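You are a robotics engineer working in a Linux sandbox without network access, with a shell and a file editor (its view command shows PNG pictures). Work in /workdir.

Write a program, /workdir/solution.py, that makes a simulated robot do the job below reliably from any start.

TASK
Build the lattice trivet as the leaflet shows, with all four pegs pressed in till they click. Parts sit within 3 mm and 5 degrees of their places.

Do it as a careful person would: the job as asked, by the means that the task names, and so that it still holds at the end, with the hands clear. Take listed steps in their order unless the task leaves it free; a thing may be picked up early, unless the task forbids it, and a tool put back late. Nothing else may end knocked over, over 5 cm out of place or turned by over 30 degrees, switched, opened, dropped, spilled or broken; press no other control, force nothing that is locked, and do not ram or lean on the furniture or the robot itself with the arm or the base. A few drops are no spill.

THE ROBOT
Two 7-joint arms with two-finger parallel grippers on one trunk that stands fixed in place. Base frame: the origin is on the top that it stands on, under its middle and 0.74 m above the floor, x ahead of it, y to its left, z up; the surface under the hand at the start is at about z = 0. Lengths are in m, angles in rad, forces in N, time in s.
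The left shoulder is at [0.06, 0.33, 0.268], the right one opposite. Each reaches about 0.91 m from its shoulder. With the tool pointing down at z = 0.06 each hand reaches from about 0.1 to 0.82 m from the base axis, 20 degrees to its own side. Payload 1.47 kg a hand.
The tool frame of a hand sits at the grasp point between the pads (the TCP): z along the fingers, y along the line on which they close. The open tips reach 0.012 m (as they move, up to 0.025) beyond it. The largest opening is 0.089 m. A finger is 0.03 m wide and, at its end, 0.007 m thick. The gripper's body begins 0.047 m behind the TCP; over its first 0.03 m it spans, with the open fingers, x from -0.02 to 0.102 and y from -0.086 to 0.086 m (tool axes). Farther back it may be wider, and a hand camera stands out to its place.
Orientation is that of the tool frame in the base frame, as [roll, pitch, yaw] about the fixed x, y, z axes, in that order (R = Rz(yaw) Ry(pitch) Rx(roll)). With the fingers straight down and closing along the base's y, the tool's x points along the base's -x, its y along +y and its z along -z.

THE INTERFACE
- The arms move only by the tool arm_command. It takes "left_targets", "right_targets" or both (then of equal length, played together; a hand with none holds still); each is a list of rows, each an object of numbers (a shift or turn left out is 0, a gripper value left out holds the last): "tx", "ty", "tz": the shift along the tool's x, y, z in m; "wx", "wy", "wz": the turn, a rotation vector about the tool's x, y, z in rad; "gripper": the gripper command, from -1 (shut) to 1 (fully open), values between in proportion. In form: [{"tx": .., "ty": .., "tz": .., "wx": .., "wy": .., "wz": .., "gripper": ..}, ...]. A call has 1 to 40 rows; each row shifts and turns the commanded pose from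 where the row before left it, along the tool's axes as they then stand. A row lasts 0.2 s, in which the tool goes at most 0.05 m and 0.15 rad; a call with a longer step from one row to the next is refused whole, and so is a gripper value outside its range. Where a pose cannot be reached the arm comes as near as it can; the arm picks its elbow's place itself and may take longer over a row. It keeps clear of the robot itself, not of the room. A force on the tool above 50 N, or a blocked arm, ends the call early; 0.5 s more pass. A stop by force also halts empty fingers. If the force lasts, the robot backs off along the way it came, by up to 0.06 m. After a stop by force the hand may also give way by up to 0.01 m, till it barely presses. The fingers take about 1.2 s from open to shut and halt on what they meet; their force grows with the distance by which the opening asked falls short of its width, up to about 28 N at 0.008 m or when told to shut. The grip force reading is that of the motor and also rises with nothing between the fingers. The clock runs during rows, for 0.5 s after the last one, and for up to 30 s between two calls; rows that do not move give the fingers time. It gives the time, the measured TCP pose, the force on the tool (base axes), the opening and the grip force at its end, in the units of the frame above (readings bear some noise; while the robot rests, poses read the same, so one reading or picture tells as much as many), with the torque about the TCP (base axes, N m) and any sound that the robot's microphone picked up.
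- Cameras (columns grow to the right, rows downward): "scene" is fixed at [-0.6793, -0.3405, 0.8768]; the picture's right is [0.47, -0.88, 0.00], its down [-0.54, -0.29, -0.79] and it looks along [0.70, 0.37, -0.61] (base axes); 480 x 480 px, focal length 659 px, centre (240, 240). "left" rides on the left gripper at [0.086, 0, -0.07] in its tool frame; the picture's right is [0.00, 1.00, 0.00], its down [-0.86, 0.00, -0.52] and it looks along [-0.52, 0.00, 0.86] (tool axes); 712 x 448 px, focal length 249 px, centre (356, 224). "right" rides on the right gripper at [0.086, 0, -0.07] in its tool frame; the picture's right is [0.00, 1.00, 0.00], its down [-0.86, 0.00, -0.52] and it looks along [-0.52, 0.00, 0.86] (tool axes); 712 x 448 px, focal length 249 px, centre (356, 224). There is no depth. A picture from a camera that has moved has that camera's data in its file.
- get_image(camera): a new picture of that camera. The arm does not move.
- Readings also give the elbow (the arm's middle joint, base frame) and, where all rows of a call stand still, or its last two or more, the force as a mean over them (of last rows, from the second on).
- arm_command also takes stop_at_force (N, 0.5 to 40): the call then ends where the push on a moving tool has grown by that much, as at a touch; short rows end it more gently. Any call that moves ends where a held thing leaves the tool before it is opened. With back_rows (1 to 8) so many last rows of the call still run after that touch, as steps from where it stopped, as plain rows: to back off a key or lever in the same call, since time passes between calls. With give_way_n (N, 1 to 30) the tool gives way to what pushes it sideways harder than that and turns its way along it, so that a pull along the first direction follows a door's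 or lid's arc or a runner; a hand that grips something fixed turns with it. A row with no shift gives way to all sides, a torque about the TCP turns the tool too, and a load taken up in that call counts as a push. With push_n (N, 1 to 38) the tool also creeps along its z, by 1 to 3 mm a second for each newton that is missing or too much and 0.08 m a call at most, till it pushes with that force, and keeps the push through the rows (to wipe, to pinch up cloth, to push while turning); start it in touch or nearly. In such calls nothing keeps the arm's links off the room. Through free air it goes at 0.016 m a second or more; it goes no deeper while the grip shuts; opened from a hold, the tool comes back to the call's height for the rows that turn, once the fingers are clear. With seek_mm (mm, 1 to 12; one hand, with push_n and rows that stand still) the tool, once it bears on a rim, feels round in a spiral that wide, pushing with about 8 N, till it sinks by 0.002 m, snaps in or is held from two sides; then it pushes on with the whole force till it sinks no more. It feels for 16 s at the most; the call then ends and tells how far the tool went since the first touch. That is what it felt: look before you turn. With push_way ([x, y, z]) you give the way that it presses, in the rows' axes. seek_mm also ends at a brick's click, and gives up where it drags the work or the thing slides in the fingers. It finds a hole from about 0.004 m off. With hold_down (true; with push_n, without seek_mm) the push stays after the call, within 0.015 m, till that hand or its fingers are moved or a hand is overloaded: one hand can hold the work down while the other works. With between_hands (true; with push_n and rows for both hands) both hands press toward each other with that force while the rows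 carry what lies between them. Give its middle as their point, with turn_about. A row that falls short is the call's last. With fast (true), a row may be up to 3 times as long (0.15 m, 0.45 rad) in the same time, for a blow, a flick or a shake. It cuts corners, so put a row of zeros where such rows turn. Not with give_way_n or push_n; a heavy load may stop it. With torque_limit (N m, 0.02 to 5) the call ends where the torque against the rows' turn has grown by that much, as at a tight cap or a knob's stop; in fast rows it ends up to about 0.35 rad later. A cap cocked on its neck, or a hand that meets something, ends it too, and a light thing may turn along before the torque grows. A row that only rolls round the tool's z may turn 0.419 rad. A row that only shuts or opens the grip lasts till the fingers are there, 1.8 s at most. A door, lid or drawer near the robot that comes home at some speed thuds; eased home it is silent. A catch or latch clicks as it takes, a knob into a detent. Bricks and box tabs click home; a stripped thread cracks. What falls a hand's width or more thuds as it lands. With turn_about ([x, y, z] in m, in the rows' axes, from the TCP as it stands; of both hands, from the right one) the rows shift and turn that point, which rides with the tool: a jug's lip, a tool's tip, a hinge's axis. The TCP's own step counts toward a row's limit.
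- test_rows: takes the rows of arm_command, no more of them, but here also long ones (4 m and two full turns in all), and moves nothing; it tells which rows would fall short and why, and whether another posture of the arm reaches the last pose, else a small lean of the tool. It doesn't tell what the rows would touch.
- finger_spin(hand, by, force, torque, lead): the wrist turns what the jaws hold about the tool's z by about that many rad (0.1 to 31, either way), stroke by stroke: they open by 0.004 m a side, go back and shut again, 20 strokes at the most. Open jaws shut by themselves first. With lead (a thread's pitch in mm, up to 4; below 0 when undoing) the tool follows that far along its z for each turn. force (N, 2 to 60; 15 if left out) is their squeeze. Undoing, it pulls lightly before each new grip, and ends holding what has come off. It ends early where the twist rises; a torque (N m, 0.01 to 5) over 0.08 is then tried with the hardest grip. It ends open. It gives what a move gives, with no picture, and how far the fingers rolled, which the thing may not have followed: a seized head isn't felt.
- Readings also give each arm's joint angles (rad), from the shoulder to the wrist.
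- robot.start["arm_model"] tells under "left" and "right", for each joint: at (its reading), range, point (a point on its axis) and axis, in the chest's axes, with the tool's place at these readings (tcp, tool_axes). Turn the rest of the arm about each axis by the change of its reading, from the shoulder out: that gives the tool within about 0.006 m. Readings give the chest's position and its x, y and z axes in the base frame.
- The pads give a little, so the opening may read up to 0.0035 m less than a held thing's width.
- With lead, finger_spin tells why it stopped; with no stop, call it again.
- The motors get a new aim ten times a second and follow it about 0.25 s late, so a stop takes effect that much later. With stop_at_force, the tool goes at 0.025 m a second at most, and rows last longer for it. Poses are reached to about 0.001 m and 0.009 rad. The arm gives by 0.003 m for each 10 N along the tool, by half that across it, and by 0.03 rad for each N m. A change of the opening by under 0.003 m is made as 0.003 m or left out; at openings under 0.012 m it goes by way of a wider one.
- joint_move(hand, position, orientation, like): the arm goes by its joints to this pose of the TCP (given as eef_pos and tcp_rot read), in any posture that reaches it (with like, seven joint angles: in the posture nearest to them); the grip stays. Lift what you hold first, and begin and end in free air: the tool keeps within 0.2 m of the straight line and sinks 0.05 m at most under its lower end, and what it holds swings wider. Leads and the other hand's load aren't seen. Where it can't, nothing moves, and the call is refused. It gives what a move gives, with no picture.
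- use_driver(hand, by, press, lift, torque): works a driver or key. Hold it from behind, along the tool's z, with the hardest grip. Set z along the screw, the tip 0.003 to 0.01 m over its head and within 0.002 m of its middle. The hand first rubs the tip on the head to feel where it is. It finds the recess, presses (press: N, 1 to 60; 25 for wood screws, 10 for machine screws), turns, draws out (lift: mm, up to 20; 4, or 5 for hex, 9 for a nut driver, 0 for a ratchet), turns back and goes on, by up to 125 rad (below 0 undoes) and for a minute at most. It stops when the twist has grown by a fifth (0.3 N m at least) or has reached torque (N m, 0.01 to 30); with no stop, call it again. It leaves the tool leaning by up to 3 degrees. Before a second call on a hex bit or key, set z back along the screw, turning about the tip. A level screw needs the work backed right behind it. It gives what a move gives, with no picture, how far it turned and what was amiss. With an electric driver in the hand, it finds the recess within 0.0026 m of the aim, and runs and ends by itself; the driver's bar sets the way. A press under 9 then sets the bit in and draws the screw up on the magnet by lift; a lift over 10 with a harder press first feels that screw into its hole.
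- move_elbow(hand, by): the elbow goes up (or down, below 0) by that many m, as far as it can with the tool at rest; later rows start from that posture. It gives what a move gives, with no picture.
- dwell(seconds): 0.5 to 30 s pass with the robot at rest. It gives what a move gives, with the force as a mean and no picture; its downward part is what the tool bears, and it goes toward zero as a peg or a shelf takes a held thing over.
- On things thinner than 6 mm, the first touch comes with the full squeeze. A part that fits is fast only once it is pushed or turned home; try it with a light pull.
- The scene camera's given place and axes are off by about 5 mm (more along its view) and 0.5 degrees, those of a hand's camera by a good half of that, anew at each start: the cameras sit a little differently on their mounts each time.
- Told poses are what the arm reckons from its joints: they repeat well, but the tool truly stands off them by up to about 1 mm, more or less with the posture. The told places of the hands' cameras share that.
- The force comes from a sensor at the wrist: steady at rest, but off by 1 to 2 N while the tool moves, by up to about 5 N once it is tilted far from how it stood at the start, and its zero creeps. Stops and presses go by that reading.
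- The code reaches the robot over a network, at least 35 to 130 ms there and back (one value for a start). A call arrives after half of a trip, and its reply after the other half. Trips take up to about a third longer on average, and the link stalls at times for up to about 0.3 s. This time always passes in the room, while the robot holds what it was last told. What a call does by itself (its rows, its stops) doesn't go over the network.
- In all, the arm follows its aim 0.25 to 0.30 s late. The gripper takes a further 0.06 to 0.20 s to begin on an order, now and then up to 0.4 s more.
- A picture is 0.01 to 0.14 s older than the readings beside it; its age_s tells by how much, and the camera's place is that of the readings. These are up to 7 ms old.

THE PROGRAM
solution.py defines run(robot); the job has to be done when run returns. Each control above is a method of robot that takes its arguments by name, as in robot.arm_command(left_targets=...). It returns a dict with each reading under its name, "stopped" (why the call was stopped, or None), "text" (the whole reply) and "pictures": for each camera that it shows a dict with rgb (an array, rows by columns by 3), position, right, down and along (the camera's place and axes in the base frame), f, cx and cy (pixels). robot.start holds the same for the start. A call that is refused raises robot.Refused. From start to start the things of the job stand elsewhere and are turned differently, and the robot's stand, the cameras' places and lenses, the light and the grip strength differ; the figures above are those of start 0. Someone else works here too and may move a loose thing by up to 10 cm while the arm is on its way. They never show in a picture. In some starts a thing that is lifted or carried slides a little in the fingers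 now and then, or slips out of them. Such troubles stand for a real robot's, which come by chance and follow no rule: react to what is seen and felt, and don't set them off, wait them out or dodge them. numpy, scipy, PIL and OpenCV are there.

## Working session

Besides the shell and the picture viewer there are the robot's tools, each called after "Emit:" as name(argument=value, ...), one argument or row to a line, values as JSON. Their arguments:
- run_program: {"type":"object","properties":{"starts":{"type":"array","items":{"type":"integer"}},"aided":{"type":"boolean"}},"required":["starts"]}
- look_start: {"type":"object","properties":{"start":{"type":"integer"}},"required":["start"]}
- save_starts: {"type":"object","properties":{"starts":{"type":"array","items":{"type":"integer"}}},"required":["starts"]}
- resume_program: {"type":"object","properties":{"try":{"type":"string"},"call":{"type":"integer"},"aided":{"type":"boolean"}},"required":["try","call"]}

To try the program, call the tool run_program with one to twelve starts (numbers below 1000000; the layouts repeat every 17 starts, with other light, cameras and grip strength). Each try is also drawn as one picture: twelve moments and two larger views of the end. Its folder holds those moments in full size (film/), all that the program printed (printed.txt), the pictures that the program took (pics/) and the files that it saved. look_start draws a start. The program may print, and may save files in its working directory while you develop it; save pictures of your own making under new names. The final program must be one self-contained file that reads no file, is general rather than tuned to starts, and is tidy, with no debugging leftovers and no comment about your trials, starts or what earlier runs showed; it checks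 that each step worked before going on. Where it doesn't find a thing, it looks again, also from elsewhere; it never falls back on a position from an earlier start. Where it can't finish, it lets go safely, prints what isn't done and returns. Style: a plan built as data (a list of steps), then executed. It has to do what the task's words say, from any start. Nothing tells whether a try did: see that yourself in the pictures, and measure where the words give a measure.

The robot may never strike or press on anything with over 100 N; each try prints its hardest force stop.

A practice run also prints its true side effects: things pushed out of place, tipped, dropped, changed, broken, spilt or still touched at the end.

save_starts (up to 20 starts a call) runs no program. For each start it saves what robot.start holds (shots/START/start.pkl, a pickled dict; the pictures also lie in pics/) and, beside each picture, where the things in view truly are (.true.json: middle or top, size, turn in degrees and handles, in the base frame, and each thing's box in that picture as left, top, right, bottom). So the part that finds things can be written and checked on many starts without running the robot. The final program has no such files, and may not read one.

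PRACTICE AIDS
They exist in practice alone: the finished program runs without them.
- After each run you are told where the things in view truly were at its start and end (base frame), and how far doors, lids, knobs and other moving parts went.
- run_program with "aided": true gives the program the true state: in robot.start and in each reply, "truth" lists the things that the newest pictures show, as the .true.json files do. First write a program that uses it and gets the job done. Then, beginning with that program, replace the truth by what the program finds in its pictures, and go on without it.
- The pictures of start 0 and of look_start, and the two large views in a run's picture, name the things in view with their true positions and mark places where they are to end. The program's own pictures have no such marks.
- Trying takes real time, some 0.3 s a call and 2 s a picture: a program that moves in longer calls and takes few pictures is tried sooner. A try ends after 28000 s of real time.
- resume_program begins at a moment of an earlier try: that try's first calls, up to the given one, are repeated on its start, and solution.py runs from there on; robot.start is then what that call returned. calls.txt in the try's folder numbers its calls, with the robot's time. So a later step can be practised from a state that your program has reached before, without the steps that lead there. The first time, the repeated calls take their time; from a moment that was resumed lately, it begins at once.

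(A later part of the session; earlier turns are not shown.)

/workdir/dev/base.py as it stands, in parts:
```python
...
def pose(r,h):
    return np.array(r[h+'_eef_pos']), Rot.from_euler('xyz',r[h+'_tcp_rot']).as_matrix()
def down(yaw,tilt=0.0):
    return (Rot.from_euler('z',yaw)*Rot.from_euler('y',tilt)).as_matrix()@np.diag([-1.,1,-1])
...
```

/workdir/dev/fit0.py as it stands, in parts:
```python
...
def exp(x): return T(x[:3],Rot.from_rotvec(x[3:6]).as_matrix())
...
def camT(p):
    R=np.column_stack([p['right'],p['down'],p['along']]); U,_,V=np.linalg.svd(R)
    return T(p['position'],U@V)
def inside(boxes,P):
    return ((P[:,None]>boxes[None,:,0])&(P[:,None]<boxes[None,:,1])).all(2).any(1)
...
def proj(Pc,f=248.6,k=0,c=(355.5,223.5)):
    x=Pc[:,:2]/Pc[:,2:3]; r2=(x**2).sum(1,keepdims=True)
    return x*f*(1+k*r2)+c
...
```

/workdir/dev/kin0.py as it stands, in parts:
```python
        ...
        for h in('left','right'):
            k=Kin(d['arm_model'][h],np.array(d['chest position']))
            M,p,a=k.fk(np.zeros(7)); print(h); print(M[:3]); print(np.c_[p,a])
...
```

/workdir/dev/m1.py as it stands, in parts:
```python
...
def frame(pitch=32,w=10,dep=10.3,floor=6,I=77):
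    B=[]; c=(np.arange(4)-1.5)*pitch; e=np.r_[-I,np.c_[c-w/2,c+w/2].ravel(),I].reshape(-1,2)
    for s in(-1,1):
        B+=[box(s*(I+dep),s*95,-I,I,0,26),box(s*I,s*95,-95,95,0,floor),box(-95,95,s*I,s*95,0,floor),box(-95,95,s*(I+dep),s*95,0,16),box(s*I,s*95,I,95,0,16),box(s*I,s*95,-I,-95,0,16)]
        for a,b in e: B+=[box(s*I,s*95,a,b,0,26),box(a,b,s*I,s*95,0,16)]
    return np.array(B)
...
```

View /workdir/start0/pics/000_scene.png

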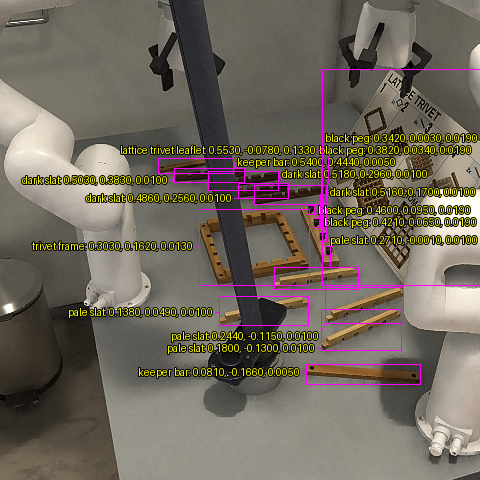

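Emit:
run_program(
  starts=[0,1,2,3,5,6,7],
  aided=true,
)

```text
start 0: the program ran to its end; ended at 35 s after 26 calls; force stops 0; side effects: none; picture: runs/008_start0/film.png
truly, at the start (base frame, m): trivet frame middle [0.303, 0.162, 0.013], turned -138.0 degrees; dark slat middle [0.516, 0.17, 0.01], turned -47.0 degrees; pale slat middle [0.271, -0.001, 0.01], turned -49.0 degrees; dark slat middle [0.486, 0.256, 0.01], turned -50.0 degrees; pale slat middle [0.138, 0.049, 0.01], turned -45.0 degrees; dark slat middle [0.518, 0.296, 0.01], turned -47.0 degrees; pale slat middle [0.244, -0.115, 0.01], turned -37.0 degrees; dark slat middle [0.503, 0.383, 0.01], turned -54.0 degrees; pale slat middle [0.18, -0.13, 0.01], turned -33.0 degrees; keeper bar middle [0.54, 0.444, 0.005], turned -44.0 degrees; keeper bar middle [0.081, -0.166, 0.005], turned -68.0 degrees; black peg middle [0.46, 0.095, 0.019], turned -142.0 degrees; black peg middle [0.421, 0.065, 0.019], turned -142.0 degrees; black peg middle [0.382, 0.034, 0.019], turned -142.0 degrees; black peg middle [0.342, 0.003, 0.019], turned -142.0 degrees; lattice trivet leaflet middle [0.553, -0.078, 0.133], turned -135.0 degrees
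truly, at the end (base frame, m): trivet frame middle [0.303, 0.162, 0.013], turned -138.0 degrees; dark slat middle [0.516, 0.17, 0.01], turned -47.0 degrees; pale slat middle [0.271, -0.001, 0.01], turned -49.0 degrees; dark slat middle [0.486, 0.256, 0.01], turned -50.0 degrees; pale slat middle [0.138, 0.049, 0.01], turned -45.0 degrees; dark slat middle [0.518, 0.296, 0.01], turned -47.0 degrees; pale slat middle [0.244, -0.115, 0.01], turned -37.0 degrees; dark slat middle [0.503, 0.383, 0.01], turned -54.0 degrees; pale slat middle [0.18, -0.13, 0.01], turned -33.0 degrees; keeper bar middle [0.54, 0.444, 0.005], turned -44.0 degrees; keeper bar middle [0.081, -0.166, 0.005], turned -68.0 degrees; black peg middle [0.46, 0.095, 0.019], turned -142.0 degrees; black peg middle [0.421, 0.065, 0.019], turned -142.0 degrees; black peg middle [0.382, 0.034, 0.019], turned -142.0 degrees; black peg middle [0.342, 0.003, 0.019], turned -142.0 degrees; peg block middle [0.401, 0.049, 0.009], turned -142.0 degrees

start 1: the program ran to its end; ended at 38 s after 26 calls; force stops 0; side effects: none; picture: runs/008_start1/film.png
truly, at the start (base frame, m): trivet frame middle [0.267, 0.173, 0.013], turned -147.0 degrees; dark slat middle [0.304, 0.328, 0.01], turned -47.0 degrees; pale slat middle [0.181, 0.056, 0.01], turned -42.0 degrees; dark slat middle [0.491, 0.228, 0.01], turned -60.0 degrees; pale slat middle [0.236, -0.053, 0.01], turned -47.0 degrees; dark slat middle [0.476, 0.334, 0.01], turned -45.0 degrees; pale slat middle [0.083, 0.083, 0.01], turned -34.0 degrees; dark slat middle [0.484, 0.395, 0.01], turned -39.0 degrees; pale slat middle [0.168, -0.095, 0.01], turned -49.0 degrees; keeper bar middle [0.528, 0.45, 0.005], turned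 -44.0 degrees; keeper bar middle [0.098, -0.144, 0.005], turned -68.0 degrees; black peg middle [0.461, 0.123, 0.019], turned -141.0 degrees; black peg middle [0.421, 0.092, 0.019], turned -141.0 degrees; black peg middle [0.382, 0.06, 0.019], turned -141.0 degrees; black peg middle [0.343, 0.029, 0.019], turned -141.0 degrees; lattice trivet leaflet middle [0.551, -0.005, 0.133], turned -132.0 degrees
truly, at the end (base frame, m): trivet frame middle [0.267, 0.173, 0.013], turned -147.0 degrees; dark slat middle [0.304, 0.328, 0.01], turned -47.0 degrees; pale slat middle [0.181, 0.056, 0.01], turned -42.0 degrees; dark slat middle [0.491, 0.228, 0.01], turned -60.0 degrees; pale slat middle [0.236, -0.053, 0.01], turned -47.0 degrees; dark slat middle [0.476, 0.334, 0.01], turned -45.0 degrees; pale slat middle [0.083, 0.083, 0.01], turned -34.0 degrees; dark slat middle [0.484, 0.395, 0.01], turned -39.0 degrees; pale slat middle [0.168, -0.095, 0.01], turned -49.0 degrees; keeper bar middle [0.528, 0.45, 0.005], turned -44.0 degrees; keeper bar middle [0.098, -0.144, 0.005], turned -68.0 degrees; black peg middle [0.461, 0.123, 0.019], turned -141.0 degrees; black peg middle [0.421, 0.092, 0.019], turned -141.0 degrees; black peg middle [0.382, 0.06, 0.019], turned -141.0 degrees; black peg middle [0.343, 0.029, 0.019], turned -141.0 degrees; peg block middle [0.402, 0.076, 0.009], turned -141.0 degrees

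start 2: the program ran to its end; ended at 36 s after 26 calls; force stops 0; side effects: none; picture: runs/008_start2/film.png
truly, at the start (base frame, m): trivet frame middle [0.262, 0.12, 0.013], turned -121.0 degrees; dark slat middle [0.442, 0.159, 0.01], turned -56.0 degrees; pale slat middle [0.171, -0.013, 0.01], turned -40.0 degrees; dark slat middle [0.364, 0.31, 0.01], turned -46.0 degrees; pale slat middle [0.14, -0.052, 0.01], turned -49.0 degrees; dark slat middle [0.497, 0.235, 0.01], turned -46.0 degrees; pale slat middle [0.12, -0.096, 0.01], turned -42.0 degrees; dark slat middle [0.415, 0.377, 0.01], turned -50.0 degrees; pale slat middle [0.087, -0.134, 0.01], turned -56.0 degrees; keeper bar middle [0.613, 0.285, 0.005], turned -68.0 degrees; keeper bar middle [-0.01, -0.129, 0.005], turned -57.0 degrees; black peg middle [0.39, -0.033, 0.019], turned -140.0 degrees; black peg middle [0.351, -0.065, 0.019], turned -140.0 degrees; black peg middle [0.313, -0.096, 0.019], turned -140.0 degrees; black peg middle [0.274, -0.128, 0.019], turned -140.0 degrees; lattice trivet leaflet middle [0.529, -0.131, 0.133], turned -133.0 degrees
truly, at the end (base frame, m): trivet frame middle [0.262, 0.12, 0.013], turned -121.0 degrees; dark slat middle [0.442, 0.159, 0.01], turned -56.0 degrees; pale slat middle [0.171, -0.013, 0.01], turned -40.0 degrees; dark slat middle [0.364, 0.31, 0.01], turned -46.0 degrees; pale slat middle [0.14, -0.052, 0.01], turned -49.0 degrees; dark slat middle [0.497, 0.235, 0.01], turned -46.0 degrees; pale slat middle [0.12, -0.096, 0.01], turned -42.0 degrees; dark slat middle [0.415, 0.377, 0.01], turned -50.0 degrees; pale slat middle [0.087, -0.134, 0.01], turned -56.0 degrees; keeper bar middle [0.613, 0.285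, 0.005], turned -68.0 degrees; keeper bar middle [-0.01, -0.129, 0.005], turned -57.0 degrees; black peg middle [0.39, -0.033, 0.019], turned -140.0 degrees; black peg middle [0.351, -0.065, 0.019], turned -140.0 degrees; black peg middle [0.313, -0.096, 0.019], turned -140.0 degrees; black peg middle [0.274, -0.128, 0.019], turned -140.0 degrees; peg block middle [0.332, -0.08, 0.009], turned -140.0 degrees

start 3: the program ran to its end; ended at 35 s after 26 calls; force stops 0; side effects: none; picture: runs/008_start3/film.png
truly, at the start (base frame, m): trivet frame middle [0.257, 0.103, 0.013], turned -146.0 degrees; dark slat middle [0.406, 0.184, 0.01], turned -31.0 degrees; pale slat middle [0.196, -0.041, 0.01], turned -46.0 degrees; dark slat middle [0.418, 0.261, 0.01], turned -41.0 degrees; pale slat middle [0.159, -0.078, 0.01], turned -45.0 degrees; dark slat middle [0.475, 0.265, 0.01], turned -48.0 degrees; pale slat middle [0.146, -0.12, 0.01], turned -47.0 degrees; dark slat middle [0.521, 0.282, 0.01], turned -42.0 degrees; pale slat middle [0.094, -0.115, 0.01], turned -45.0 degrees; keeper bar middle [0.544, 0.358, 0.005], turned -26.0 degrees; keeper bar middle [0.042, -0.154, 0.005], turned -65.0 degrees; black peg middle [0.473, 0.028, 0.019], turned -144.0 degrees; black peg middle [0.433, -0.001, 0.019], turned -144.0 degrees; black peg middle [0.392, -0.031, 0.019], turned -144.0 degrees; black peg middle [0.352, -0.061, 0.019], turned -144.0 degrees; lattice trivet leaflet middle [0.56, -0.083, 0.133], turned -136.0 degrees
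truly, at the end (base frame, m): trivet frame middle [0.257, 0.103, 0.013], turned -146.0 degrees; dark slat middle [0.406, 0.184, 0.01], turned -31.0 degrees; pale slat middle [0.196, -0.041, 0.01], turned -46.0 degrees; dark slat middle [0.418, 0.261, 0.01], turned -41.0 degrees; pale slat middle [0.159, -0.078, 0.01], turned -45.0 degrees; dark slat middle [0.475, 0.265, 0.01], turned -48.0 degrees; pale slat middle [0.146, -0.12, 0.01], turned -47.0 degrees; dark slat middle [0.521, 0.282, 0.01], turned -42.0 degrees; pale slat middle [0.094, -0.115, 0.01], turned -45.0 degrees; keeper bar middle [0.544, 0.358, 0.005], turned -26.0 degrees; keeper bar middle [0.042, -0.154, 0.005], turned -65.0 degrees; black peg middle [0.473, 0.028, 0.019], turned -144.0 degrees; black peg middle [0.433, -0.001, 0.019], turned -144.0 degrees; black peg middle [0.392, -0.031, 0.019], turned -144.0 degrees; black peg middle [0.352, -0.061, 0.019], turned -144.0 degrees; peg block middle [0.412, -0.016, 0.009], turned -144.0 degrees

start 5: the program ran to its end; ended at 36 s after 26 calls; force stops 0; side effects: none; picture: runs/008_start5/film.png
truly, at the start (base frame, m): trivet frame middle [0.314, 0.167, 0.013], turned -125.0 degrees; dark slat middle [0.438, 0.237, 0.01], turned -45.0 degrees; pale slat middle [0.206, 0.035, 0.01], turned -44.0 degrees; dark slat middle [0.412, 0.321, 0.01], turned -49.0 degrees; pale slat middle [0.198, -0.038, 0.01], turned -50.0 degrees; dark slat middle [0.463, 0.338, 0.01], turned -52.0 degrees; pale slat middle [0.202, -0.111, 0.01], turned -44.0 degrees; dark slat middle [0.523, 0.335, 0.01], turned -49.0 degrees; pale slat middle [0.129, -0.08, 0.01], turned -45.0 degrees; keeper bar middle [0.547, 0.398, 0.005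], turned -50.0 degrees; keeper bar middle [0.098, -0.153, 0.005], turned -21.0 degrees; black peg middle [0.475, 0.051, 0.019], turned -146.0 degrees; black peg middle [0.434, 0.023, 0.019], turned -146.0 degrees; black peg middle [0.393, -0.006, 0.019], turned -146.0 degrees; black peg middle [0.352, -0.034, 0.019], turned -146.0 degrees; lattice trivet leaflet middle [0.551, -0.083, 0.133], turned -136.0 degrees
truly, at the end (base frame, m): trivet frame middle [0.314, 0.167, 0.013], turned -125.0 degrees; dark slat middle [0.438, 0.237, 0.01], turned -45.0 degrees; pale slat middle [0.206, 0.035, 0.01], turned -44.0 degrees; dark slat middle [0.412, 0.321, 0.01], turned -49.0 degrees; pale slat middle [0.198, -0.038, 0.01], turned -50.0 degrees; dark slat middle [0.463, 0.338, 0.01], turned -52.0 degrees; pale slat middle [0.202, -0.111, 0.01], turned -44.0 degrees; dark slat middle [0.523, 0.335, 0.01], turned -49.0 degrees; pale slat middle [0.129, -0.08, 0.01], turned -45.0 degrees; keeper bar middle [0.547, 0.398, 0.005], turned -50.0 degrees; keeper bar middle [0.098, -0.153, 0.005], turned -21.0 degrees; black peg middle [0.475, 0.051, 0.019], turned -146.0 degrees; black peg middle [0.434, 0.023, 0.019], turned -146.0 degrees; black peg middle [0.393, -0.006, 0.019], turned -146.0 degrees; black peg middle [0.352, -0.034, 0.019], turned -146.0 degrees; peg block middle [0.413, 0.009, 0.009], turned -146.0 degrees

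start 6: the program ran to its end; ended at 34 s after 26 calls; force stops 0; side effects: none; picture: runs/008_start6/film.png
truly, at the start (base frame, m): trivet frame middle [0.257, 0.116, 0.013], turned -143.0 degrees; dark slat middle [0.405, 0.176, 0.01], turned -59.0 degrees; pale slat middle [0.162, 0.025, 0.01], turned -48.0 degrees; dark slat middle [0.441, 0.229, 0.01], turned -43.0 degrees; pale slat middle [0.114, -0.013, 0.01], turned -47.0 degrees; dark slat middle [0.533, 0.185, 0.01], turned -42.0 degrees; pale slat middle [0.132, -0.096, 0.01], turned -51.0 degrees; dark slat middle [0.501, 0.28, 0.01], turned -39.0 degrees; pale slat middle [0.093, -0.112, 0.01], turned -49.0 degrees; keeper bar middle [0.503, 0.351, 0.005], turned -52.0 degrees; keeper bar middle [0.08, -0.199, 0.005], turned -67.0 degrees; black peg middle [0.429, 0.011, 0.019], turned -142.0 degrees; black peg middle [0.389, -0.02, 0.019], turned -142.0 degrees; black peg middle [0.35, -0.051, 0.019], turned -142.0 degrees; black peg middle [0.311, -0.081, 0.019], turned -142.0 degrees; lattice trivet leaflet middle [0.496, -0.157, 0.133], turned -138.0 degrees
truly, at the end (base frame, m): trivet frame middle [0.257, 0.116, 0.013], turned -143.0 degrees; dark slat middle [0.405, 0.176, 0.01], turned -59.0 degrees; pale slat middle [0.162, 0.025, 0.01], turned -48.0 degrees; dark slat middle [0.441, 0.229, 0.01], turned -43.0 degrees; pale slat middle [0.114, -0.013, 0.01], turned -47.0 degrees; dark slat middle [0.533, 0.185, 0.01], turned -42.0 degrees; pale slat middle [0.132, -0.096, 0.01], turned -51.0 degrees; dark slat middle [0.501, 0.28, 0.01], turned -39.0 degrees; pale slat middle [0.093, -0.112, 0.01], turned -49.0 degrees; keeper bar middle [0.503,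 0.351, 0.005], turned -52.0 degrees; keeper bar middle [0.08, -0.199, 0.005], turned -67.0 degrees; black peg middle [0.429, 0.011, 0.019], turned -142.0 degrees; black peg middle [0.389, -0.02, 0.019], turned -142.0 degrees; black peg middle [0.35, -0.051, 0.019], turned -142.0 degrees; black peg middle [0.311, -0.081, 0.019], turned -142.0 degrees; peg block middle [0.37, -0.035, 0.009], turned -142.0 degrees

start 7: the program ran to its end; ended at 35 s after 26 calls; force stops 0; side effects: none; picture: runs/008_start7/film.png
truly, at the start (base frame, m): trivet frame middle [0.32, 0.134, 0.013], turned -141.0 degrees; dark slat middle [0.42, 0.25, 0.01], turned -40.0 degrees; pale slat middle [0.147, 0.072, 0.01], turned -42.0 degrees; dark slat middle [0.455, 0.269, 0.01], turned -46.0 degrees; pale slat middle [0.208, -0.05, 0.01], turned -50.0 degrees; dark slat middle [0.474, 0.311, 0.01], turned -48.0 degrees; pale slat middle [0.15, -0.048, 0.01], turned -45.0 degrees; dark slat middle [0.606, 0.278, 0.01], turned -42.0 degrees; pale slat middle [0.138, -0.109, 0.01], turned -47.0 degrees; keeper bar middle [0.508, 0.462, 0.005], turned -74.0 degrees; keeper bar middle [0.073, -0.156, 0.005], turned -17.0 degrees; black peg middle [0.445, 0.017, 0.019], turned -147.0 degrees; black peg middle [0.403, -0.01, 0.019], turned -147.0 degrees; black peg middle [0.362, -0.038, 0.019], turned -147.0 degrees; black peg middle [0.32, -0.066, 0.019], turned -147.0 degrees; lattice trivet leaflet middle [0.501, -0.144, 0.133], turned -130.0 degrees
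truly, at the end (base frame, m): trivet frame middle [0.32, 0.134, 0.013], turned -141.0 degrees; dark slat middle [0.42, 0.25, 0.01], turned -40.0 degrees; pale slat middle [0.147, 0.072, 0.01], turned -42.0 degrees; dark slat middle [0.455, 0.269, 0.01], turned -46.0 degrees; pale slat middle [0.208, -0.05, 0.01], turned -50.0 degrees; dark slat middle [0.474, 0.311, 0.01], turned -48.0 degrees; pale slat middle [0.15, -0.048, 0.01], turned -45.0 degrees; dark slat middle [0.606, 0.278, 0.01], turned -42.0 degrees; pale slat middle [0.138, -0.109, 0.01], turned -47.0 degrees; keeper bar middle [0.508, 0.462, 0.005], turned -74.0 degrees; keeper bar middle [0.073, -0.156, 0.005], turned -17.0 degrees; black peg middle [0.445, 0.017, 0.019], turned -147.0 degrees; black peg middle [0.403, -0.01, 0.019], turned -147.0 degrees; black peg middle [0.362, -0.038, 0.019], turned -147.0 degrees; black peg middle [0.32, -0.066, 0.019], turned -147.0 degrees; peg block middle [0.382, -0.024, 0.009], turned -147.0 degrees
```

```bash
cd /workdir && cat > dev/mont.py <<'E'
import sys,pickle,numpy as np,cv2
S=pickle.load(open(sys.argv[1],'rb'))
ids=[int(a) for a in sys.argv[2].split(',')]
ims=[S[i]['pic']['rgb'][::-1,::-1] for i in ids]
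while len(ims)%2: ims.append(ims[0]*0)
im=np.vstack([np.hstack(ims[i:i+2]) for i in range(0,len(ims),2)])
cv2.imwrite('dev/z.png',im[...,::-1])
E
python dev/mont.py runs/007_start9/shots.pkl 0,1,2,5,6,7
```

```text
(no output)
```

View /workdir/dev/z.png

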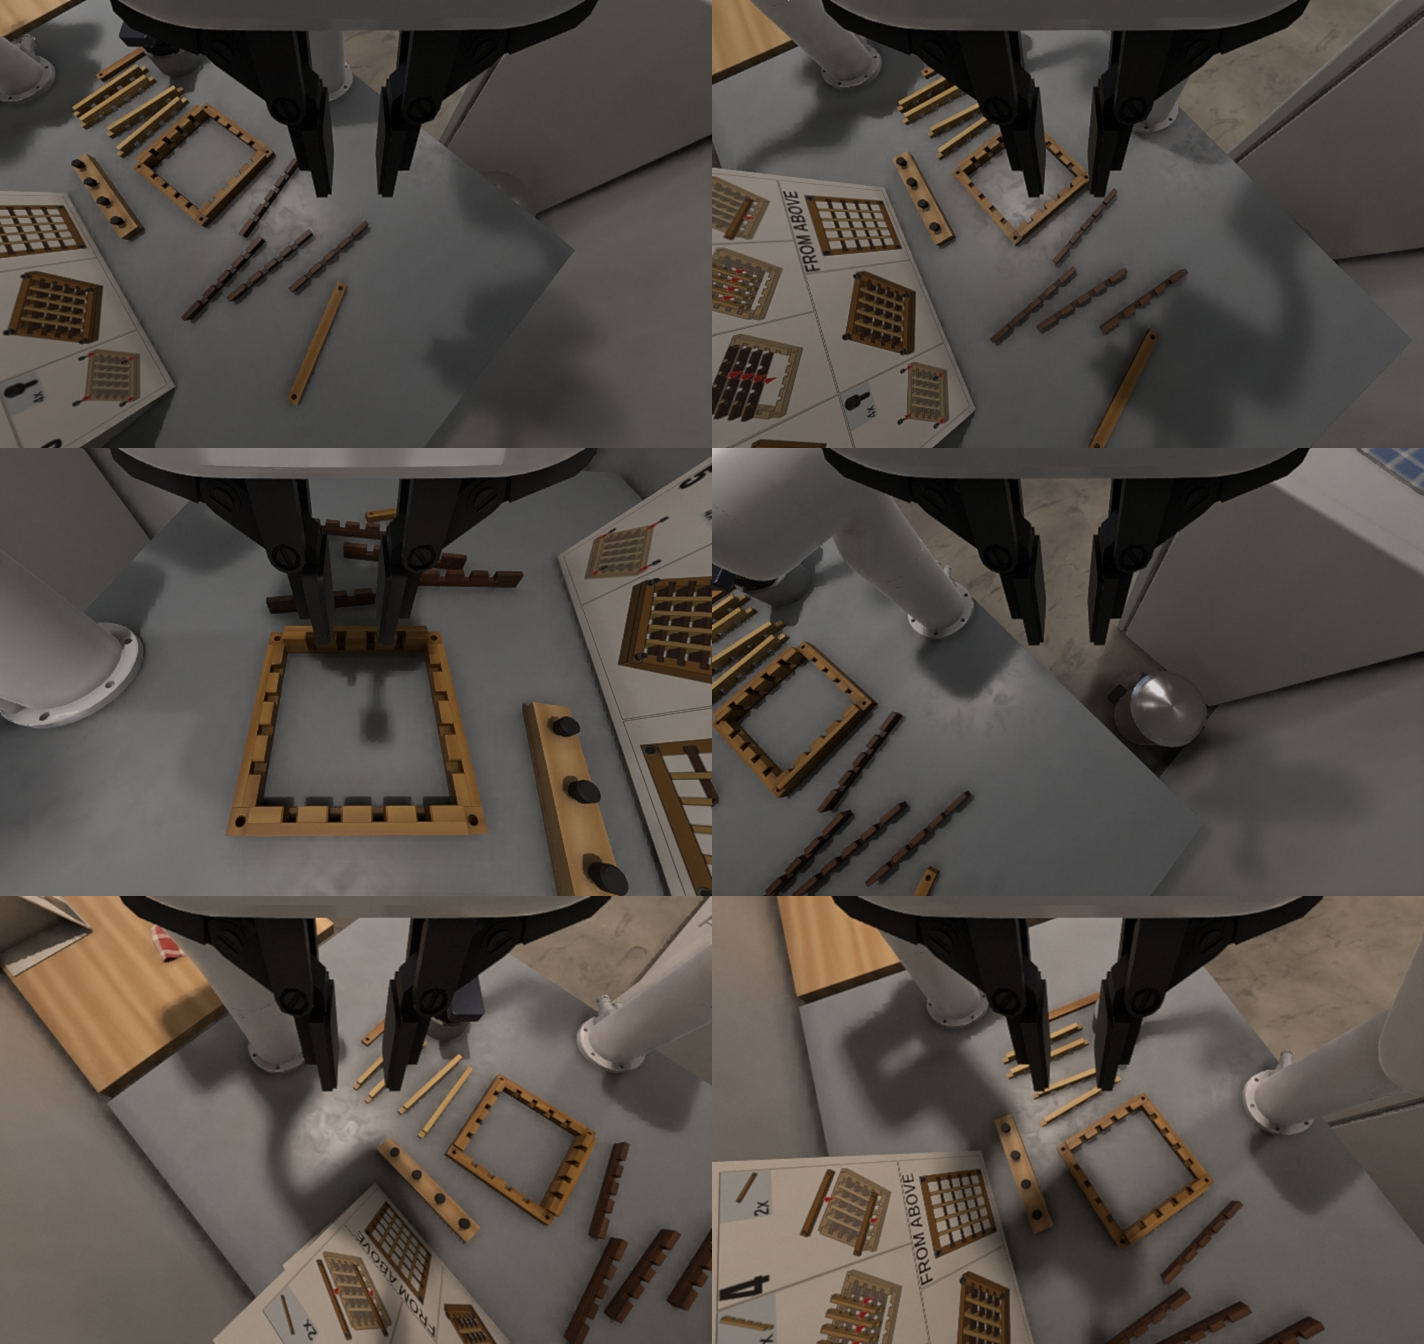

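```bash
mkdir -p /workdir/src && cd /workdir && cat > src/a_geometry.py <<'E'
"""Builds the lattice trivet: dark slats, pale slats, keeper bars, then four pegs pressed home."""
import itertools
from dataclasses import dataclass

import cv2
import numpy as np
from scipy.optimize import least_squares
from scipy.spatial.transform import Rotation

MM = 1e-3
DEG = np.pi / 180
HANDS = ("left", "right")
inv = np.linalg.inv


# ---------------------------------------------------------------- poses (4 x 4 matrices)

def pose_of(place=(0, 0, 0), axes=np.eye(3)):
    pose = np.eye(4)
    pose[:3, :3], pose[:3, 3] = axes, place
    return pose


def turn(axis, angle):
    """Rotation matrices about x (0), y (1) or z (2), for one angle or an array of them."""
    angle = np.asarray(angle, float)
    i, j = (axis + 1) % 3, (axis + 2) % 3
    axes = np.zeros(angle.shape + (3, 3))
    axes[..., axis, axis] = 1
    axes[..., i, i] = axes[..., j, j] = np.cos(angle)
    axes[..., j, i], axes[..., i, j] = np.sin(angle), -np.sin(angle)
    return axes


def shift(x=0.0, y=0.0, z=0.0):
    return pose_of((x, y, z))


def spin(axis, angle):
    return pose_of(axes=turn(axis, angle))


def flat(x, y, z, yaw):
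    return pose_of((x, y, z), turn(2, yaw))


def twist(step):
    return pose_of(step[:3], Rotation.from_rotvec(step[3:]).as_matrix())


def step_of(pose):
    return np.r_[pose[:3, 3], Rotation.from_matrix(pose[:3, :3]).as_rotvec()]


def apply(pose, points):
    return points @ pose[:3, :3].T + pose[:3, 3]


def wrap(angle):
    return (angle + np.pi) % (2 * np.pi) - np.pi


def yaw_of(pose):
    return np.arctan2(pose[1, 0], pose[0, 0])


def at_height(pose, z):
    return shift(z=z - pose[2, 3]) @ pose


def apart(one, other):
    return np.linalg.norm(one[:2, 3] - other[:2, 3])


DOWN = pose_of(axes=np.diag([-1.0, 1.0, -1.0]))


def tool_pose(x, y, z, yaw, tilt=0.0):
    """Fingers down, the hand camera facing yaw; a tilt makes it look more steeply down."""
    return flat(x, y, z, yaw) @ spin(1, tilt) @ DOWN


# ---------------------------------------------------------------- shapes

def box(x0, x1, y0, y1, z0, z1):
    """A box from its bounds in mm, as its lowest and highest corner in m."""
    return np.sort([[x0, y0, z0], [x1, y1, z1]], axis=0) * MM


def corners(bounds):
    return np.array(list(itertools.product(*bounds.T)))


def grid_in(bounds, spacing):
    ticks = [np.linspace(a, b, int(np.ceil((b - a) / spacing)) + 1) for a, b in bounds.T]
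    return np.array(list(itertools.product(*ticks)))


def box_distance(boxes, points):
    """Distance of each point from the nearest box, below zero inside."""
    out = np.abs(points[:, None] - boxes.mean(1)) - (boxes[:, 1] - boxes[:, 0]) / 2
    return (np.linalg.norm(np.maximum(out, 0), axis=2) + np.minimum(out.max(2), 0)).min(1)


def behind(boxes, eye, points):
    """Which points the boxes hide from the eye."""
    ray = points - eye
    ray = np.where(np.abs(ray) < 1e-9, 1e-9, ray)[:, None]
    one, two = (boxes[:, 0] + 0.1 * MM - eye) / ray, (boxes[:, 1] - 0.1 * MM - eye) / ray
    enter, leave = np.minimum(one, two).max(2), np.maximum(one, two).min(2)
    return ((enter < leave) & (enter < 1) & (leave > 0)).any(1)


class Shape:
    """A union of boxes, with samples of its outer edges and of the rims (x, y, z, radius) of its holes."""

    def __init__(self, boxes, rims=(), spacing=2 * MM):
        self.boxes = np.array(boxes)
        self.bounds = np.array([self.boxes[:, 0].min(0), self.boxes[:, 1].max(0)])
        self.size = self.bounds[1] - self.bounds[0]
        points, tangents, unit = [], [], np.eye(3)
        for bounds, a, i, j in itertools.product(self.boxes, range(3), (0, 1), (0, 1)):
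            u, v = (a + 1) % 3, (a + 2) % 3
            count = max(1, int((bounds[1, a] - bounds[0, a]) / spacing))
            line = np.interp(np.arange(count) + 0.5, (0, count), bounds[:, a])[:, None] * unit[a]
            line += bounds[i, u] * unit[u] + bounds[j, v] * unit[v]
            filled = sum(box_distance(self.boxes, line + (s * unit[u] + t * unit[v]) * 0.1 * MM) < 0
                         for s in (-1, 1) for t in (-1, 1))
            points.append(line[filled == 1])
            tangents.append(np.tile(unit[a], (len(points[-1]), 1)))
        ring = turn(2, np.arange(20) * np.pi / 10)
        for *middle, radius in rims:
            points.append((middle + radius * ring[:, :, 0]) * MM)
            tangents.append(ring[:, :, 1])
        self.points, self.tangents = np.vstack(points), np.vstack(tangents)

    def edges(self, eye):
        seen = ~behind(self.boxes, eye, self.points)
        return self.points[seen], self.tangents[seen]

    def hulls(self):
        return [corners(bounds) for bounds in self.boxes]


def teeth(half_length):
    """The spans (mm) that the four notches leave along a slat or a wall."""
    return np.r_[-half_length, (LANES[:, None] + (-4.9, 4.9)).ravel(), half_length].reshape(-1, 2)


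def frame_boxes():
    for s in (-1, 1):
        yield from (box(77 * s, 95 * s, -95, 95, 0, 6), box(-95, 95, 77 * s, 95 * s, 0, 6),
                    box(87 * s, 95 * s, -77, 77, 0, 26), box(-95, 95, 87 * s, 95 * s, 0, 16))
        for a, b in teeth(77):
            yield from (box(77 * s, 95 * s, a, b, 0, 26), box(a, b, 77 * s, 95 * s, 0, 16))
        for t in (-1, 1):
            yield box(77 * s, 95 * s, 77 * t, 95 * t, 0, 16)


# The kit, in mm. Each shape's origin is the middle of its underside, its x runs along it.
# The frame's high walls stand at its x ends.
LANES = np.array([-48, -16, 16, 48])
HOLE = 86
FLOOR, LOW_WALL, TOP = 6 * MM, 16 * MM, 26 * MM
SHAPES = {
    "frame": Shape(list(frame_boxes()), [(x, y, 16, 3.9) for x in (-HOLE, HOLE) for y in (-HOLE, HOLE)], 3 * MM),
    "dark": Shape([box(-86.6, 86.6, -4.5, 4.5, 0, 10)] + [box(a, b, -4.5, 4.5, 0, 20) for a, b in teeth(86.6)]),
    "pale": Shape([box(-76.6, 76.6, -4.5, 4.5, 10, 20)] + [box(a, b, -4.5, 4.5, 0, 10) for a, b in teeth(86.6)]),
    "keeper": Shape([box(-95, 95, -8.6, 8.6, 0, 10)], [(x, 0, 10, 4.0) for x in (-HOLE, HOLE)]),
    "block": Shape([box(-100, 100, -16, 16, 0, 18)]),
}
E
cat > dev/data.py <<'E'
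import glob,pickle,json,numpy as np
NAMES={'trivet frame':'frame','dark slat':'dark','pale slat':'pale','keeper bar':'keeper','black peg':'peg','peg block':'block','lattice trivet leaflet':'leaflet'}
def sets():
    return sorted(glob.glob('/workdir/runs/00[78]_start*/shots.pkl'),key=lambda p:int(p.split('start')[1].split('/')[0]))
def truth(s):
    t=json.load(open(f'/workdir/shots/{s%17}/pics/000_scene.true.json'))['things']
    for h in('left','right'):
        for x in json.load(open(f'/workdir/shots/{s%17}/pics/000_{h}.true.json'))['things']:
            if not any(y['centre']==x['centre'] for y in t): t.append(x)
    return [(NAMES.get(x['name'],x['name']),np.array(x['centre']),np.radians(x['yaw'])) for x in t]
E
cat > dev/col.py <<'E'
import sys; sys.path.insert(0,'dev')
exec(open('src/a_geometry.py').read())
from data import *
from fit0 import camT,proj
np.set_printoptions(precision=2,suppress=True,linewidth=170)
for p in sets():
    s=int(p.split('start')[1].split('/')[0]); S=pickle.load(open(p,'rb')); tr=truth(s)
    for i in (0,7):
        pic=S[i]['pic']; C=camT(pic); L=np.log(cv2.GaussianBlur(pic['rgb'].astype(np.float32),(0,0),0.8)+4)
        def samp(P):
            uv=proj(apply(inv(C),P)).round().astype(int); ok=(uv>0).all(1)&(uv<[711,415]).all(1)&~((abs(uv[:,0]-356)<110)&(uv[:,1]>240))
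            return L[uv[ok,1],uv[ok,0]]
        t=samp(grid_in(box(100,500,0,450,0,0),0.01)); t0=np.median(t-t[:,1:2],0); c=t[:,0]-t[:,2]-t0[0]+t0[2]; g=np.median(t[:,1])
        o=f'{s:2d} {i} tab {np.exp(g):3.0f} {t0[0]-t0[2]:5.2f} {np.percentile(c,[2,70])}'
        for k in('dark','pale','keeper','frame'):
            v=[samp(apply(flat(*c[:2],0,y),grid_in(box(-70,70,*( (86,86) if k=='frame' else (0,0)),*[c[2]*1e3]*2),0.004))) for n,c,y in tr if n==k]
            v=np.vstack(v)
            if len(v)>20: o+=f' {k} {np.median(v[:,0]-v[:,2])-t0[0]+t0[2]:.2f},{np.median(v[:,0]-v[:,1])-t0[0]:.2f},{np.median(v[:,1])-g:5.2f}'
        print(o)
E
python dev/col.py
```

```text
 0 0 tab 127  0.12 [-0.03  0.11] dark 0.42,0.24,-0.87 pale 0.57,0.19,-0.91 keeper 0.81,0.30,-0.49 frame 0.65,0.27,-0.12
 0 7 tab  96  0.06 [-0.04  0.02] dark 0.71,0.38,-1.11 pale 0.51,0.18, 0.23 frame 0.92,0.31,-0.72
 1 0 tab 105 -0.10 [-0.03  0.15] dark 0.37,0.22,-0.64 pale 0.65,0.22,-0.74 keeper 0.84,0.32,-0.29 frame 0.68,0.27,-0.02
 1 7 tab  87 -0.08 [-0.03  0.03] dark 0.60,0.34,-0.65 pale 0.50,0.17,-0.19 frame 0.75,0.29,-0.05
 2 0 tab 101  0.07 [-0.03  0.02] dark 0.35,0.21,-0.70 pale 0.68,0.23,-0.80 keeper 0.88,0.33,-0.42 frame 0.71,0.28,-0.08
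 2 7 tab  87  0.06 [-0.03  0.01] dark 0.33,0.20,-0.89 frame 0.88,0.30,-0.52
 3 0 tab 136  0.11 [-0.05  0.04] dark 0.39,0.23,-0.97 pale 0.64,0.22,-0.82 keeper 0.81,0.30,-0.26 frame 0.73,0.29,-0.14
 3 7 tab 106  0.10 [-0.04  0.02] dark 0.62,0.34,-1.05 frame 0.69,0.28,-0.51
 4 0 tab 118  0.05 [-0.04  0.12] dark 0.37,0.22,-1.32 pale 0.60,0.20,-0.83 keeper 0.87,0.32,-0.80 frame 0.69,0.27,-0.04
 4 7 tab  95  0.05 [-0.04  0.01] dark 0.61,0.34,-0.73 frame 0.89,0.30,-0.66
 5 0 tab 141  0.07 [-0.03  0.09] dark 0.31,0.19,-0.62 pale 0.79,0.24,-0.77 keeper 0.80,0.31,-0.21 frame 0.67,0.26,-0.06
 5 7 tab 120  0.13 [-0.02  0.02] dark 0.61,0.35,-1.02 pale 0.46,0.16, 0.36 frame 0.87,0.31,-0.52
 6 0 tab 113  0.16 [-0.04  0.08] dark 0.37,0.23,-0.80 pale 0.67,0.22,-0.86 keeper 0.84,0.34,-0.75 frame 0.72,0.27,-0.10
 6 7 tab  96  0.04 [-0.03  0.02] dark 0.60,0.33,-0.86 frame 0.82,0.28,-0.48
 7 0 tab 117  0.04 [-0.03  0.07] dark 0.36,0.22,-0.72 pale 0.56,0.19,-0.94 keeper 0.51,0.22,-0.31 frame 0.65,0.27,-0.23
 7 7 tab  94 -0.03 [-0.03  0.02] dark 0.64,0.36,-0.97 pale 0.49,0.17, 0.19 frame 0.98,0.33,-0.76
 9 0 tab  91  0.05 [-0.04  0.02] dark 0.34,0.21,-0.64 pale 0.73,0.25,-0.94 keeper 0.83,0.32,-0.41 frame 0.73,0.29,-0.10
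 9 7 tab  86  0.11 [-0.03  0.02] dark 0.70,0.39,-1.01 frame 0.96,0.32,-0.72
12 0 tab 154  0.36 [-0.11  0.22] pale 0.82,0.25,-0.86 keeper 0.61,0.23,-0.06
12 7 tab  98  0.14 [-0.06  0.12] dark 0.64,0.35,-1.17 pale 0.46,0.16,-0.16 keeper 0.98,0.33,-0.14 frame 0.90,0.30,-0.48
```

```bash
cd /workdir && cat > src/b_vision.py <<'E'


# ---------------------------------------------------------------- pictures

def tip_reach(gap):
    """How far the fingertips stand beyond the TCP at an opening."""
    return np.interp(gap, np.array([0, 13, 22, 31, 44, 89]) * MM, np.array([24.1, 25.2, 25.1, 24.8, 23.6, 12.2]) * MM)


def finger_boxes(gap):
    """Generous boxes round the fingers, in the tool's frame."""
    half, tip = gap / 2 / MM, tip_reach(gap) / MM
    return np.array([box(-wide, wide, s * (half + inner), s * (half + outer), top, low)
                     for s in (-1, 1) for wide, inner, outer, top, low in
                     ((16, -1, 10, -50, tip + 1.5), (17, 2, 22, -50, tip - 30), (18, 5, 45, -50, tip - 55))])


BASES = {"left": np.array([0.06, 0.33]), "right": np.array([0.06, -0.33])}
STAND = np.array([box(-50, 50, -50, 50, 0, 40), box(-30, 30, -30, 30, 0, 110), box(-90, 80, -32, 32, 75, 115),
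                  box(-70, 20, -25, 25, 110, 300), box(-130, -10, -25, 25, 300, 700)])
COLUMNS = np.array([box(15, 105, y - 45, y + 45, 0, 270) for y in (-330, 330)])


@dataclass
class Thing:
    kind: str
    pose: np.ndarray

    @property
    def shape(self):
        return SHAPES[self.kind]


class View:
    """A hand camera's picture, prepared for measuring."""

    def __init__(self, picture, tool, gap):
        self.rgb = picture["rgb"]
        self.image = cv2.GaussianBlur(self.rgb.astype(np.float32), (0, 0), 0.6)
        self.log = np.log(self.image + 4)
        axes = np.column_stack([picture["right"], picture["down"], picture["along"]])
        self.told = pose_of(picture["position"], Rotation.from_matrix(axes).as_matrix())
        self.tool, self.gap, self.f = tool, gap, picture["f"]
        self.centre = np.array([picture["cx"], picture["cy"]]) - 0.5
        self.size = np.array(self.rgb.shape[1::-1])
        warmth = cv2.GaussianBlur(self.log[..., 0] - self.log[..., 2], (0, 0), 0.7)
        self.remount(np.eye(4))
        calm = np.where(self.clear, cv2.blur(warmth, (7, 7)), 9).astype(np.float32)
        table = cv2.blur(cv2.morphologyEx(calm, cv2.MORPH_OPEN, np.ones((91, 91))).clip(max=1), (31, 31))
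        self.wood = np.clip((warmth - table - 0.12) / 0.16, 0, 1)

    def remount(self, error):
        """Applies the camera's mounting error, and masks the gripper."""
        self.camera = self.told @ error
        self.clear = ~self.paint([corners(b) for b in finger_boxes(self.gap)], self.tool)
        self.clear[-32:] = False

    def project(self, points, pose=np.eye(4)):
        seen = apply(inv(self.camera) @ pose, points)
        return seen[:, :2] / np.maximum(seen[:, 2:], 5 * MM) * self.f + self.centre

    def paint(self, hulls, pose):
        mask = np.zeros(self.size[::-1], np.uint8)
        for hull in hulls:
            outline = cv2.convexHull((self.project(hull, pose).clip(-3e4, 3e4) * 16).astype(np.int32))
            cv2.fillConvexPoly(mask, outline, 1, shift=4)
        return mask > 0

    def in_sight(self, pixels):
        u, v = np.rint(pixels).clip(0, self.size - 1).astype(int).T
        return ((pixels > 3) & (pixels < self.size - 4)).all(1) & self.clear[v, u]

    def hidden(self, points, things):
        """Which points (base frame) the robot's stand or the given things hide."""
        eye = self.camera[:3, 3]
        covered = behind(np.vstack([STAND, COLUMNS]), eye, points)
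        for thing in things:
            back = inv(thing.pose)
            near = behind(thing.shape.bounds[None], apply(back, eye), apply(back, points))
            covered[near] |= behind(thing.shape.boxes, apply(back, eye), apply(back, points[near]))
        return covered

    def edges(self, thing, others):
        """The thing's visible edge samples: their points, pixels and normals in the picture."""
        points, tangents = thing.shape.edges(apply(inv(thing.pose), self.camera[:3, 3]))
        pixels = self.project(points, thing.pose)
        seen = self.in_sight(pixels) & ~self.hidden(apply(thing.pose, points), others)
        points, pixels = points[seen], pixels[seen]
        along = self.project(points + tangents[seen] * 0.1 * MM, thing.pose) - pixels
        return points, pixels, along[:, ::-1] * (-1, 1) / (np.linalg.norm(along, axis=1, keepdims=True) + 1e-9)

    def outline(self, thing, others):
        """The edge samples on the thing's silhouette, with their normals pointing out."""
        points, pixels, normals = self.edges(thing, others)
        mask = self.paint(thing.shape.hulls(), thing.pose).astype(np.float32)
        side = sample(mask, pixels - 2 * normals) - sample(mask, pixels + 2 * normals)
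        rim = np.abs(side) > 0.7
        return points[rim], pixels[rim], normals[rim] * np.sign(side[rim])[:, None]


def sample(image, pixels):
    if pixels.size == 0:
        return np.zeros(pixels.shape[:-1] + image.shape[2:])
    grid = pixels.reshape(len(pixels), -1, 2).astype(np.float32)
    values = cv2.remap(image, grid[..., 0], grid[..., 1], cv2.INTER_LINEAR, borderMode=cv2.BORDER_REPLICATE)
    return values.reshape(pixels.shape[:-1] + image.shape[2:])


def find_edges(image, pixels, normals, radius):
    """Offset and strength of the edge across each pixel: any edge in a colour image, a fall in a plain one."""
    steps = np.arange(-radius - 1, radius + 1.01, 0.5)
    line = pixels[:, None] + steps[:, None] * normals[:, None]
    aside = (normals[:, ::-1] * (-1, 1))[:, None]
    values = sum(sample(image, line + k * aside) for k in (-1, 0, 1)) / 3
    fall = values[:, :-2] - values[:, 2:]
    strength = np.linalg.norm(fall, axis=2) if fall.ndim == 3 else fall
    steps = steps[1:-1]
    best = (strength * np.exp(-0.5 * (steps / radius) ** 2)).argmax(1).clip(1, len(steps) - 2)
    before, peak, after = (strength[np.arange(len(best)), best + k] for k in (-1, 0, 1))
    fine = np.clip(0.5 * (before - after) / np.minimum(before - 2 * peak + after, -1e-6), -1, 1)
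    return steps[best] + 0.5 * fine, peak


# How far a pose may be off before a fit: x, y, z, roll, pitch, yaw in the thing's own axes.
ON_TABLE = np.array([20 * MM, 20 * MM, 1 * MM, 0.2 * DEG, 0.2 * DEG, 10 * DEG])
AFLOAT = np.array([20 * MM, 20 * MM, 5 * MM, 1 * DEG, 1 * DEG, 10 * DEG])
COARSE, FINE = (12, 9, 6, 4), (3, 2, 1.5, 1.5)


def fit(thing, views, radii, slack, others=()):
    """Moves the thing till its edges lie on those in the views; wide searches use its outline against the table."""
    step = np.zeros(6)
    for radius in radii:
        now, matches = Thing(thing.kind, thing.pose @ twist(step)), []
        for view in views:
            coarse = radius > FINE[0]
            points, pixels, normals = view.outline(now, others) if coarse else view.edges(now, others)
            offsets, strength = find_edges(view.wood if coarse else view.image, pixels, normals, radius)
            good = strength > (0.12 if coarse else 4)
            matches.append((view, points[good], (pixels + offsets[:, None] * normals)[good], normals[good]))

        def misses(x):
            pose = thing.pose @ twist(x)
            return np.concatenate([((v.project(p, pose) - q) * n).sum(1) for v, p, q, n in matches])

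        scale = radius / 4
        for _ in range(4):
            miss = misses(step)
            slope = np.column_stack([(misses(step + d) - miss) / 1e-6 for d in np.eye(6) * 1e-6])
            weight = 0.2 / (scale ** 2 + miss ** 2)
            step = step - np.linalg.solve(slope.T * weight @ slope + np.diag(slack ** -2.0),
                                          slope.T * weight @ miss + step / slack ** 2)
    return Thing(thing.kind, thing.pose @ twist(step))


def support(thing, view, others=()):
    """The share of the thing's visible edges that the picture bears out, and how many there are."""
    _, pixels, normals = view.edges(thing, others)
    offsets, strength = find_edges(view.image, pixels, normals, 2)
    return ((np.abs(offsets) < 0.7) & (strength > 4)).sum() / max(len(pixels), 1), len(pixels)
E
cat > dev/ld.py <<'E'
import sys,glob; sys.path.insert(0,'/workdir/dev')
for _f in sorted(glob.glob('/workdir/src/[a-y]_*.py')): exec(compile(open(_f).read(),_f,'exec'))
from data import *
import time
np.set_printoptions(precision=2,suppress=True,linewidth=170)
def mkview(d):
    h=d['hand']; r=d['read']
    return View(d['pic'],pose_of(r[h+'_eef_pos'],Rotation.from_euler('xyz',r[h+'_tcp_rot']).as_matrix()),r[h+'_finger_gap'])
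def draw(view,things=(),k=1,mask=False,gain=1.3,others=True):
    im=np.clip(view.rgb*gain,0,255).astype(np.uint8)
    if mask: im[~view.clear]=im[~view.clear]//2+np.array([0,0,110],np.uint8)
    im=cv2.resize(im,None,fx=k,fy=k,interpolation=cv2.INTER_CUBIC)
    for t in things:
        _,px,_=view.edges(t,[o for o in things if o is not t] if others else [])
        for u,v in np.rint((px+0.5)*k-0.5).astype(int): im[v,u]=(0,255,0)
    return im[::-1,::-1]
def mont(ims,n=2,path='/workdir/dev/z.png'):
    ims=[np.dstack([i]*3) if i.ndim==2 else i for i in ims]
    while len(ims)%n: ims.append(ims[0]*0)
    cv2.imwrite(path,np.vstack([np.hstack(ims[i:i+n]) for i in range(0,len(ims),n)])[...,::-1])
E
cat > dev/t1.py <<'E'
from ld import *
S=pickle.load(open('runs/007_start12/shots.pkl','rb'))
v=[mkview(S[i]) for i in (1,2,7)]
st=pickle.load(open('shots/3/start.pkl','rb'))
w=mkview(dict(hand='left',pic=st['pictures']['left'],read=st))
mont([draw(v[0],mask=True),(v[0].wood*255).astype(np.uint8)[::-1,::-1],draw(w,mask=True),(v[1].wood*255).astype(np.uint8)[::-1,::-1]])
E
python dev/t1.py
```

```text
(no output)
```

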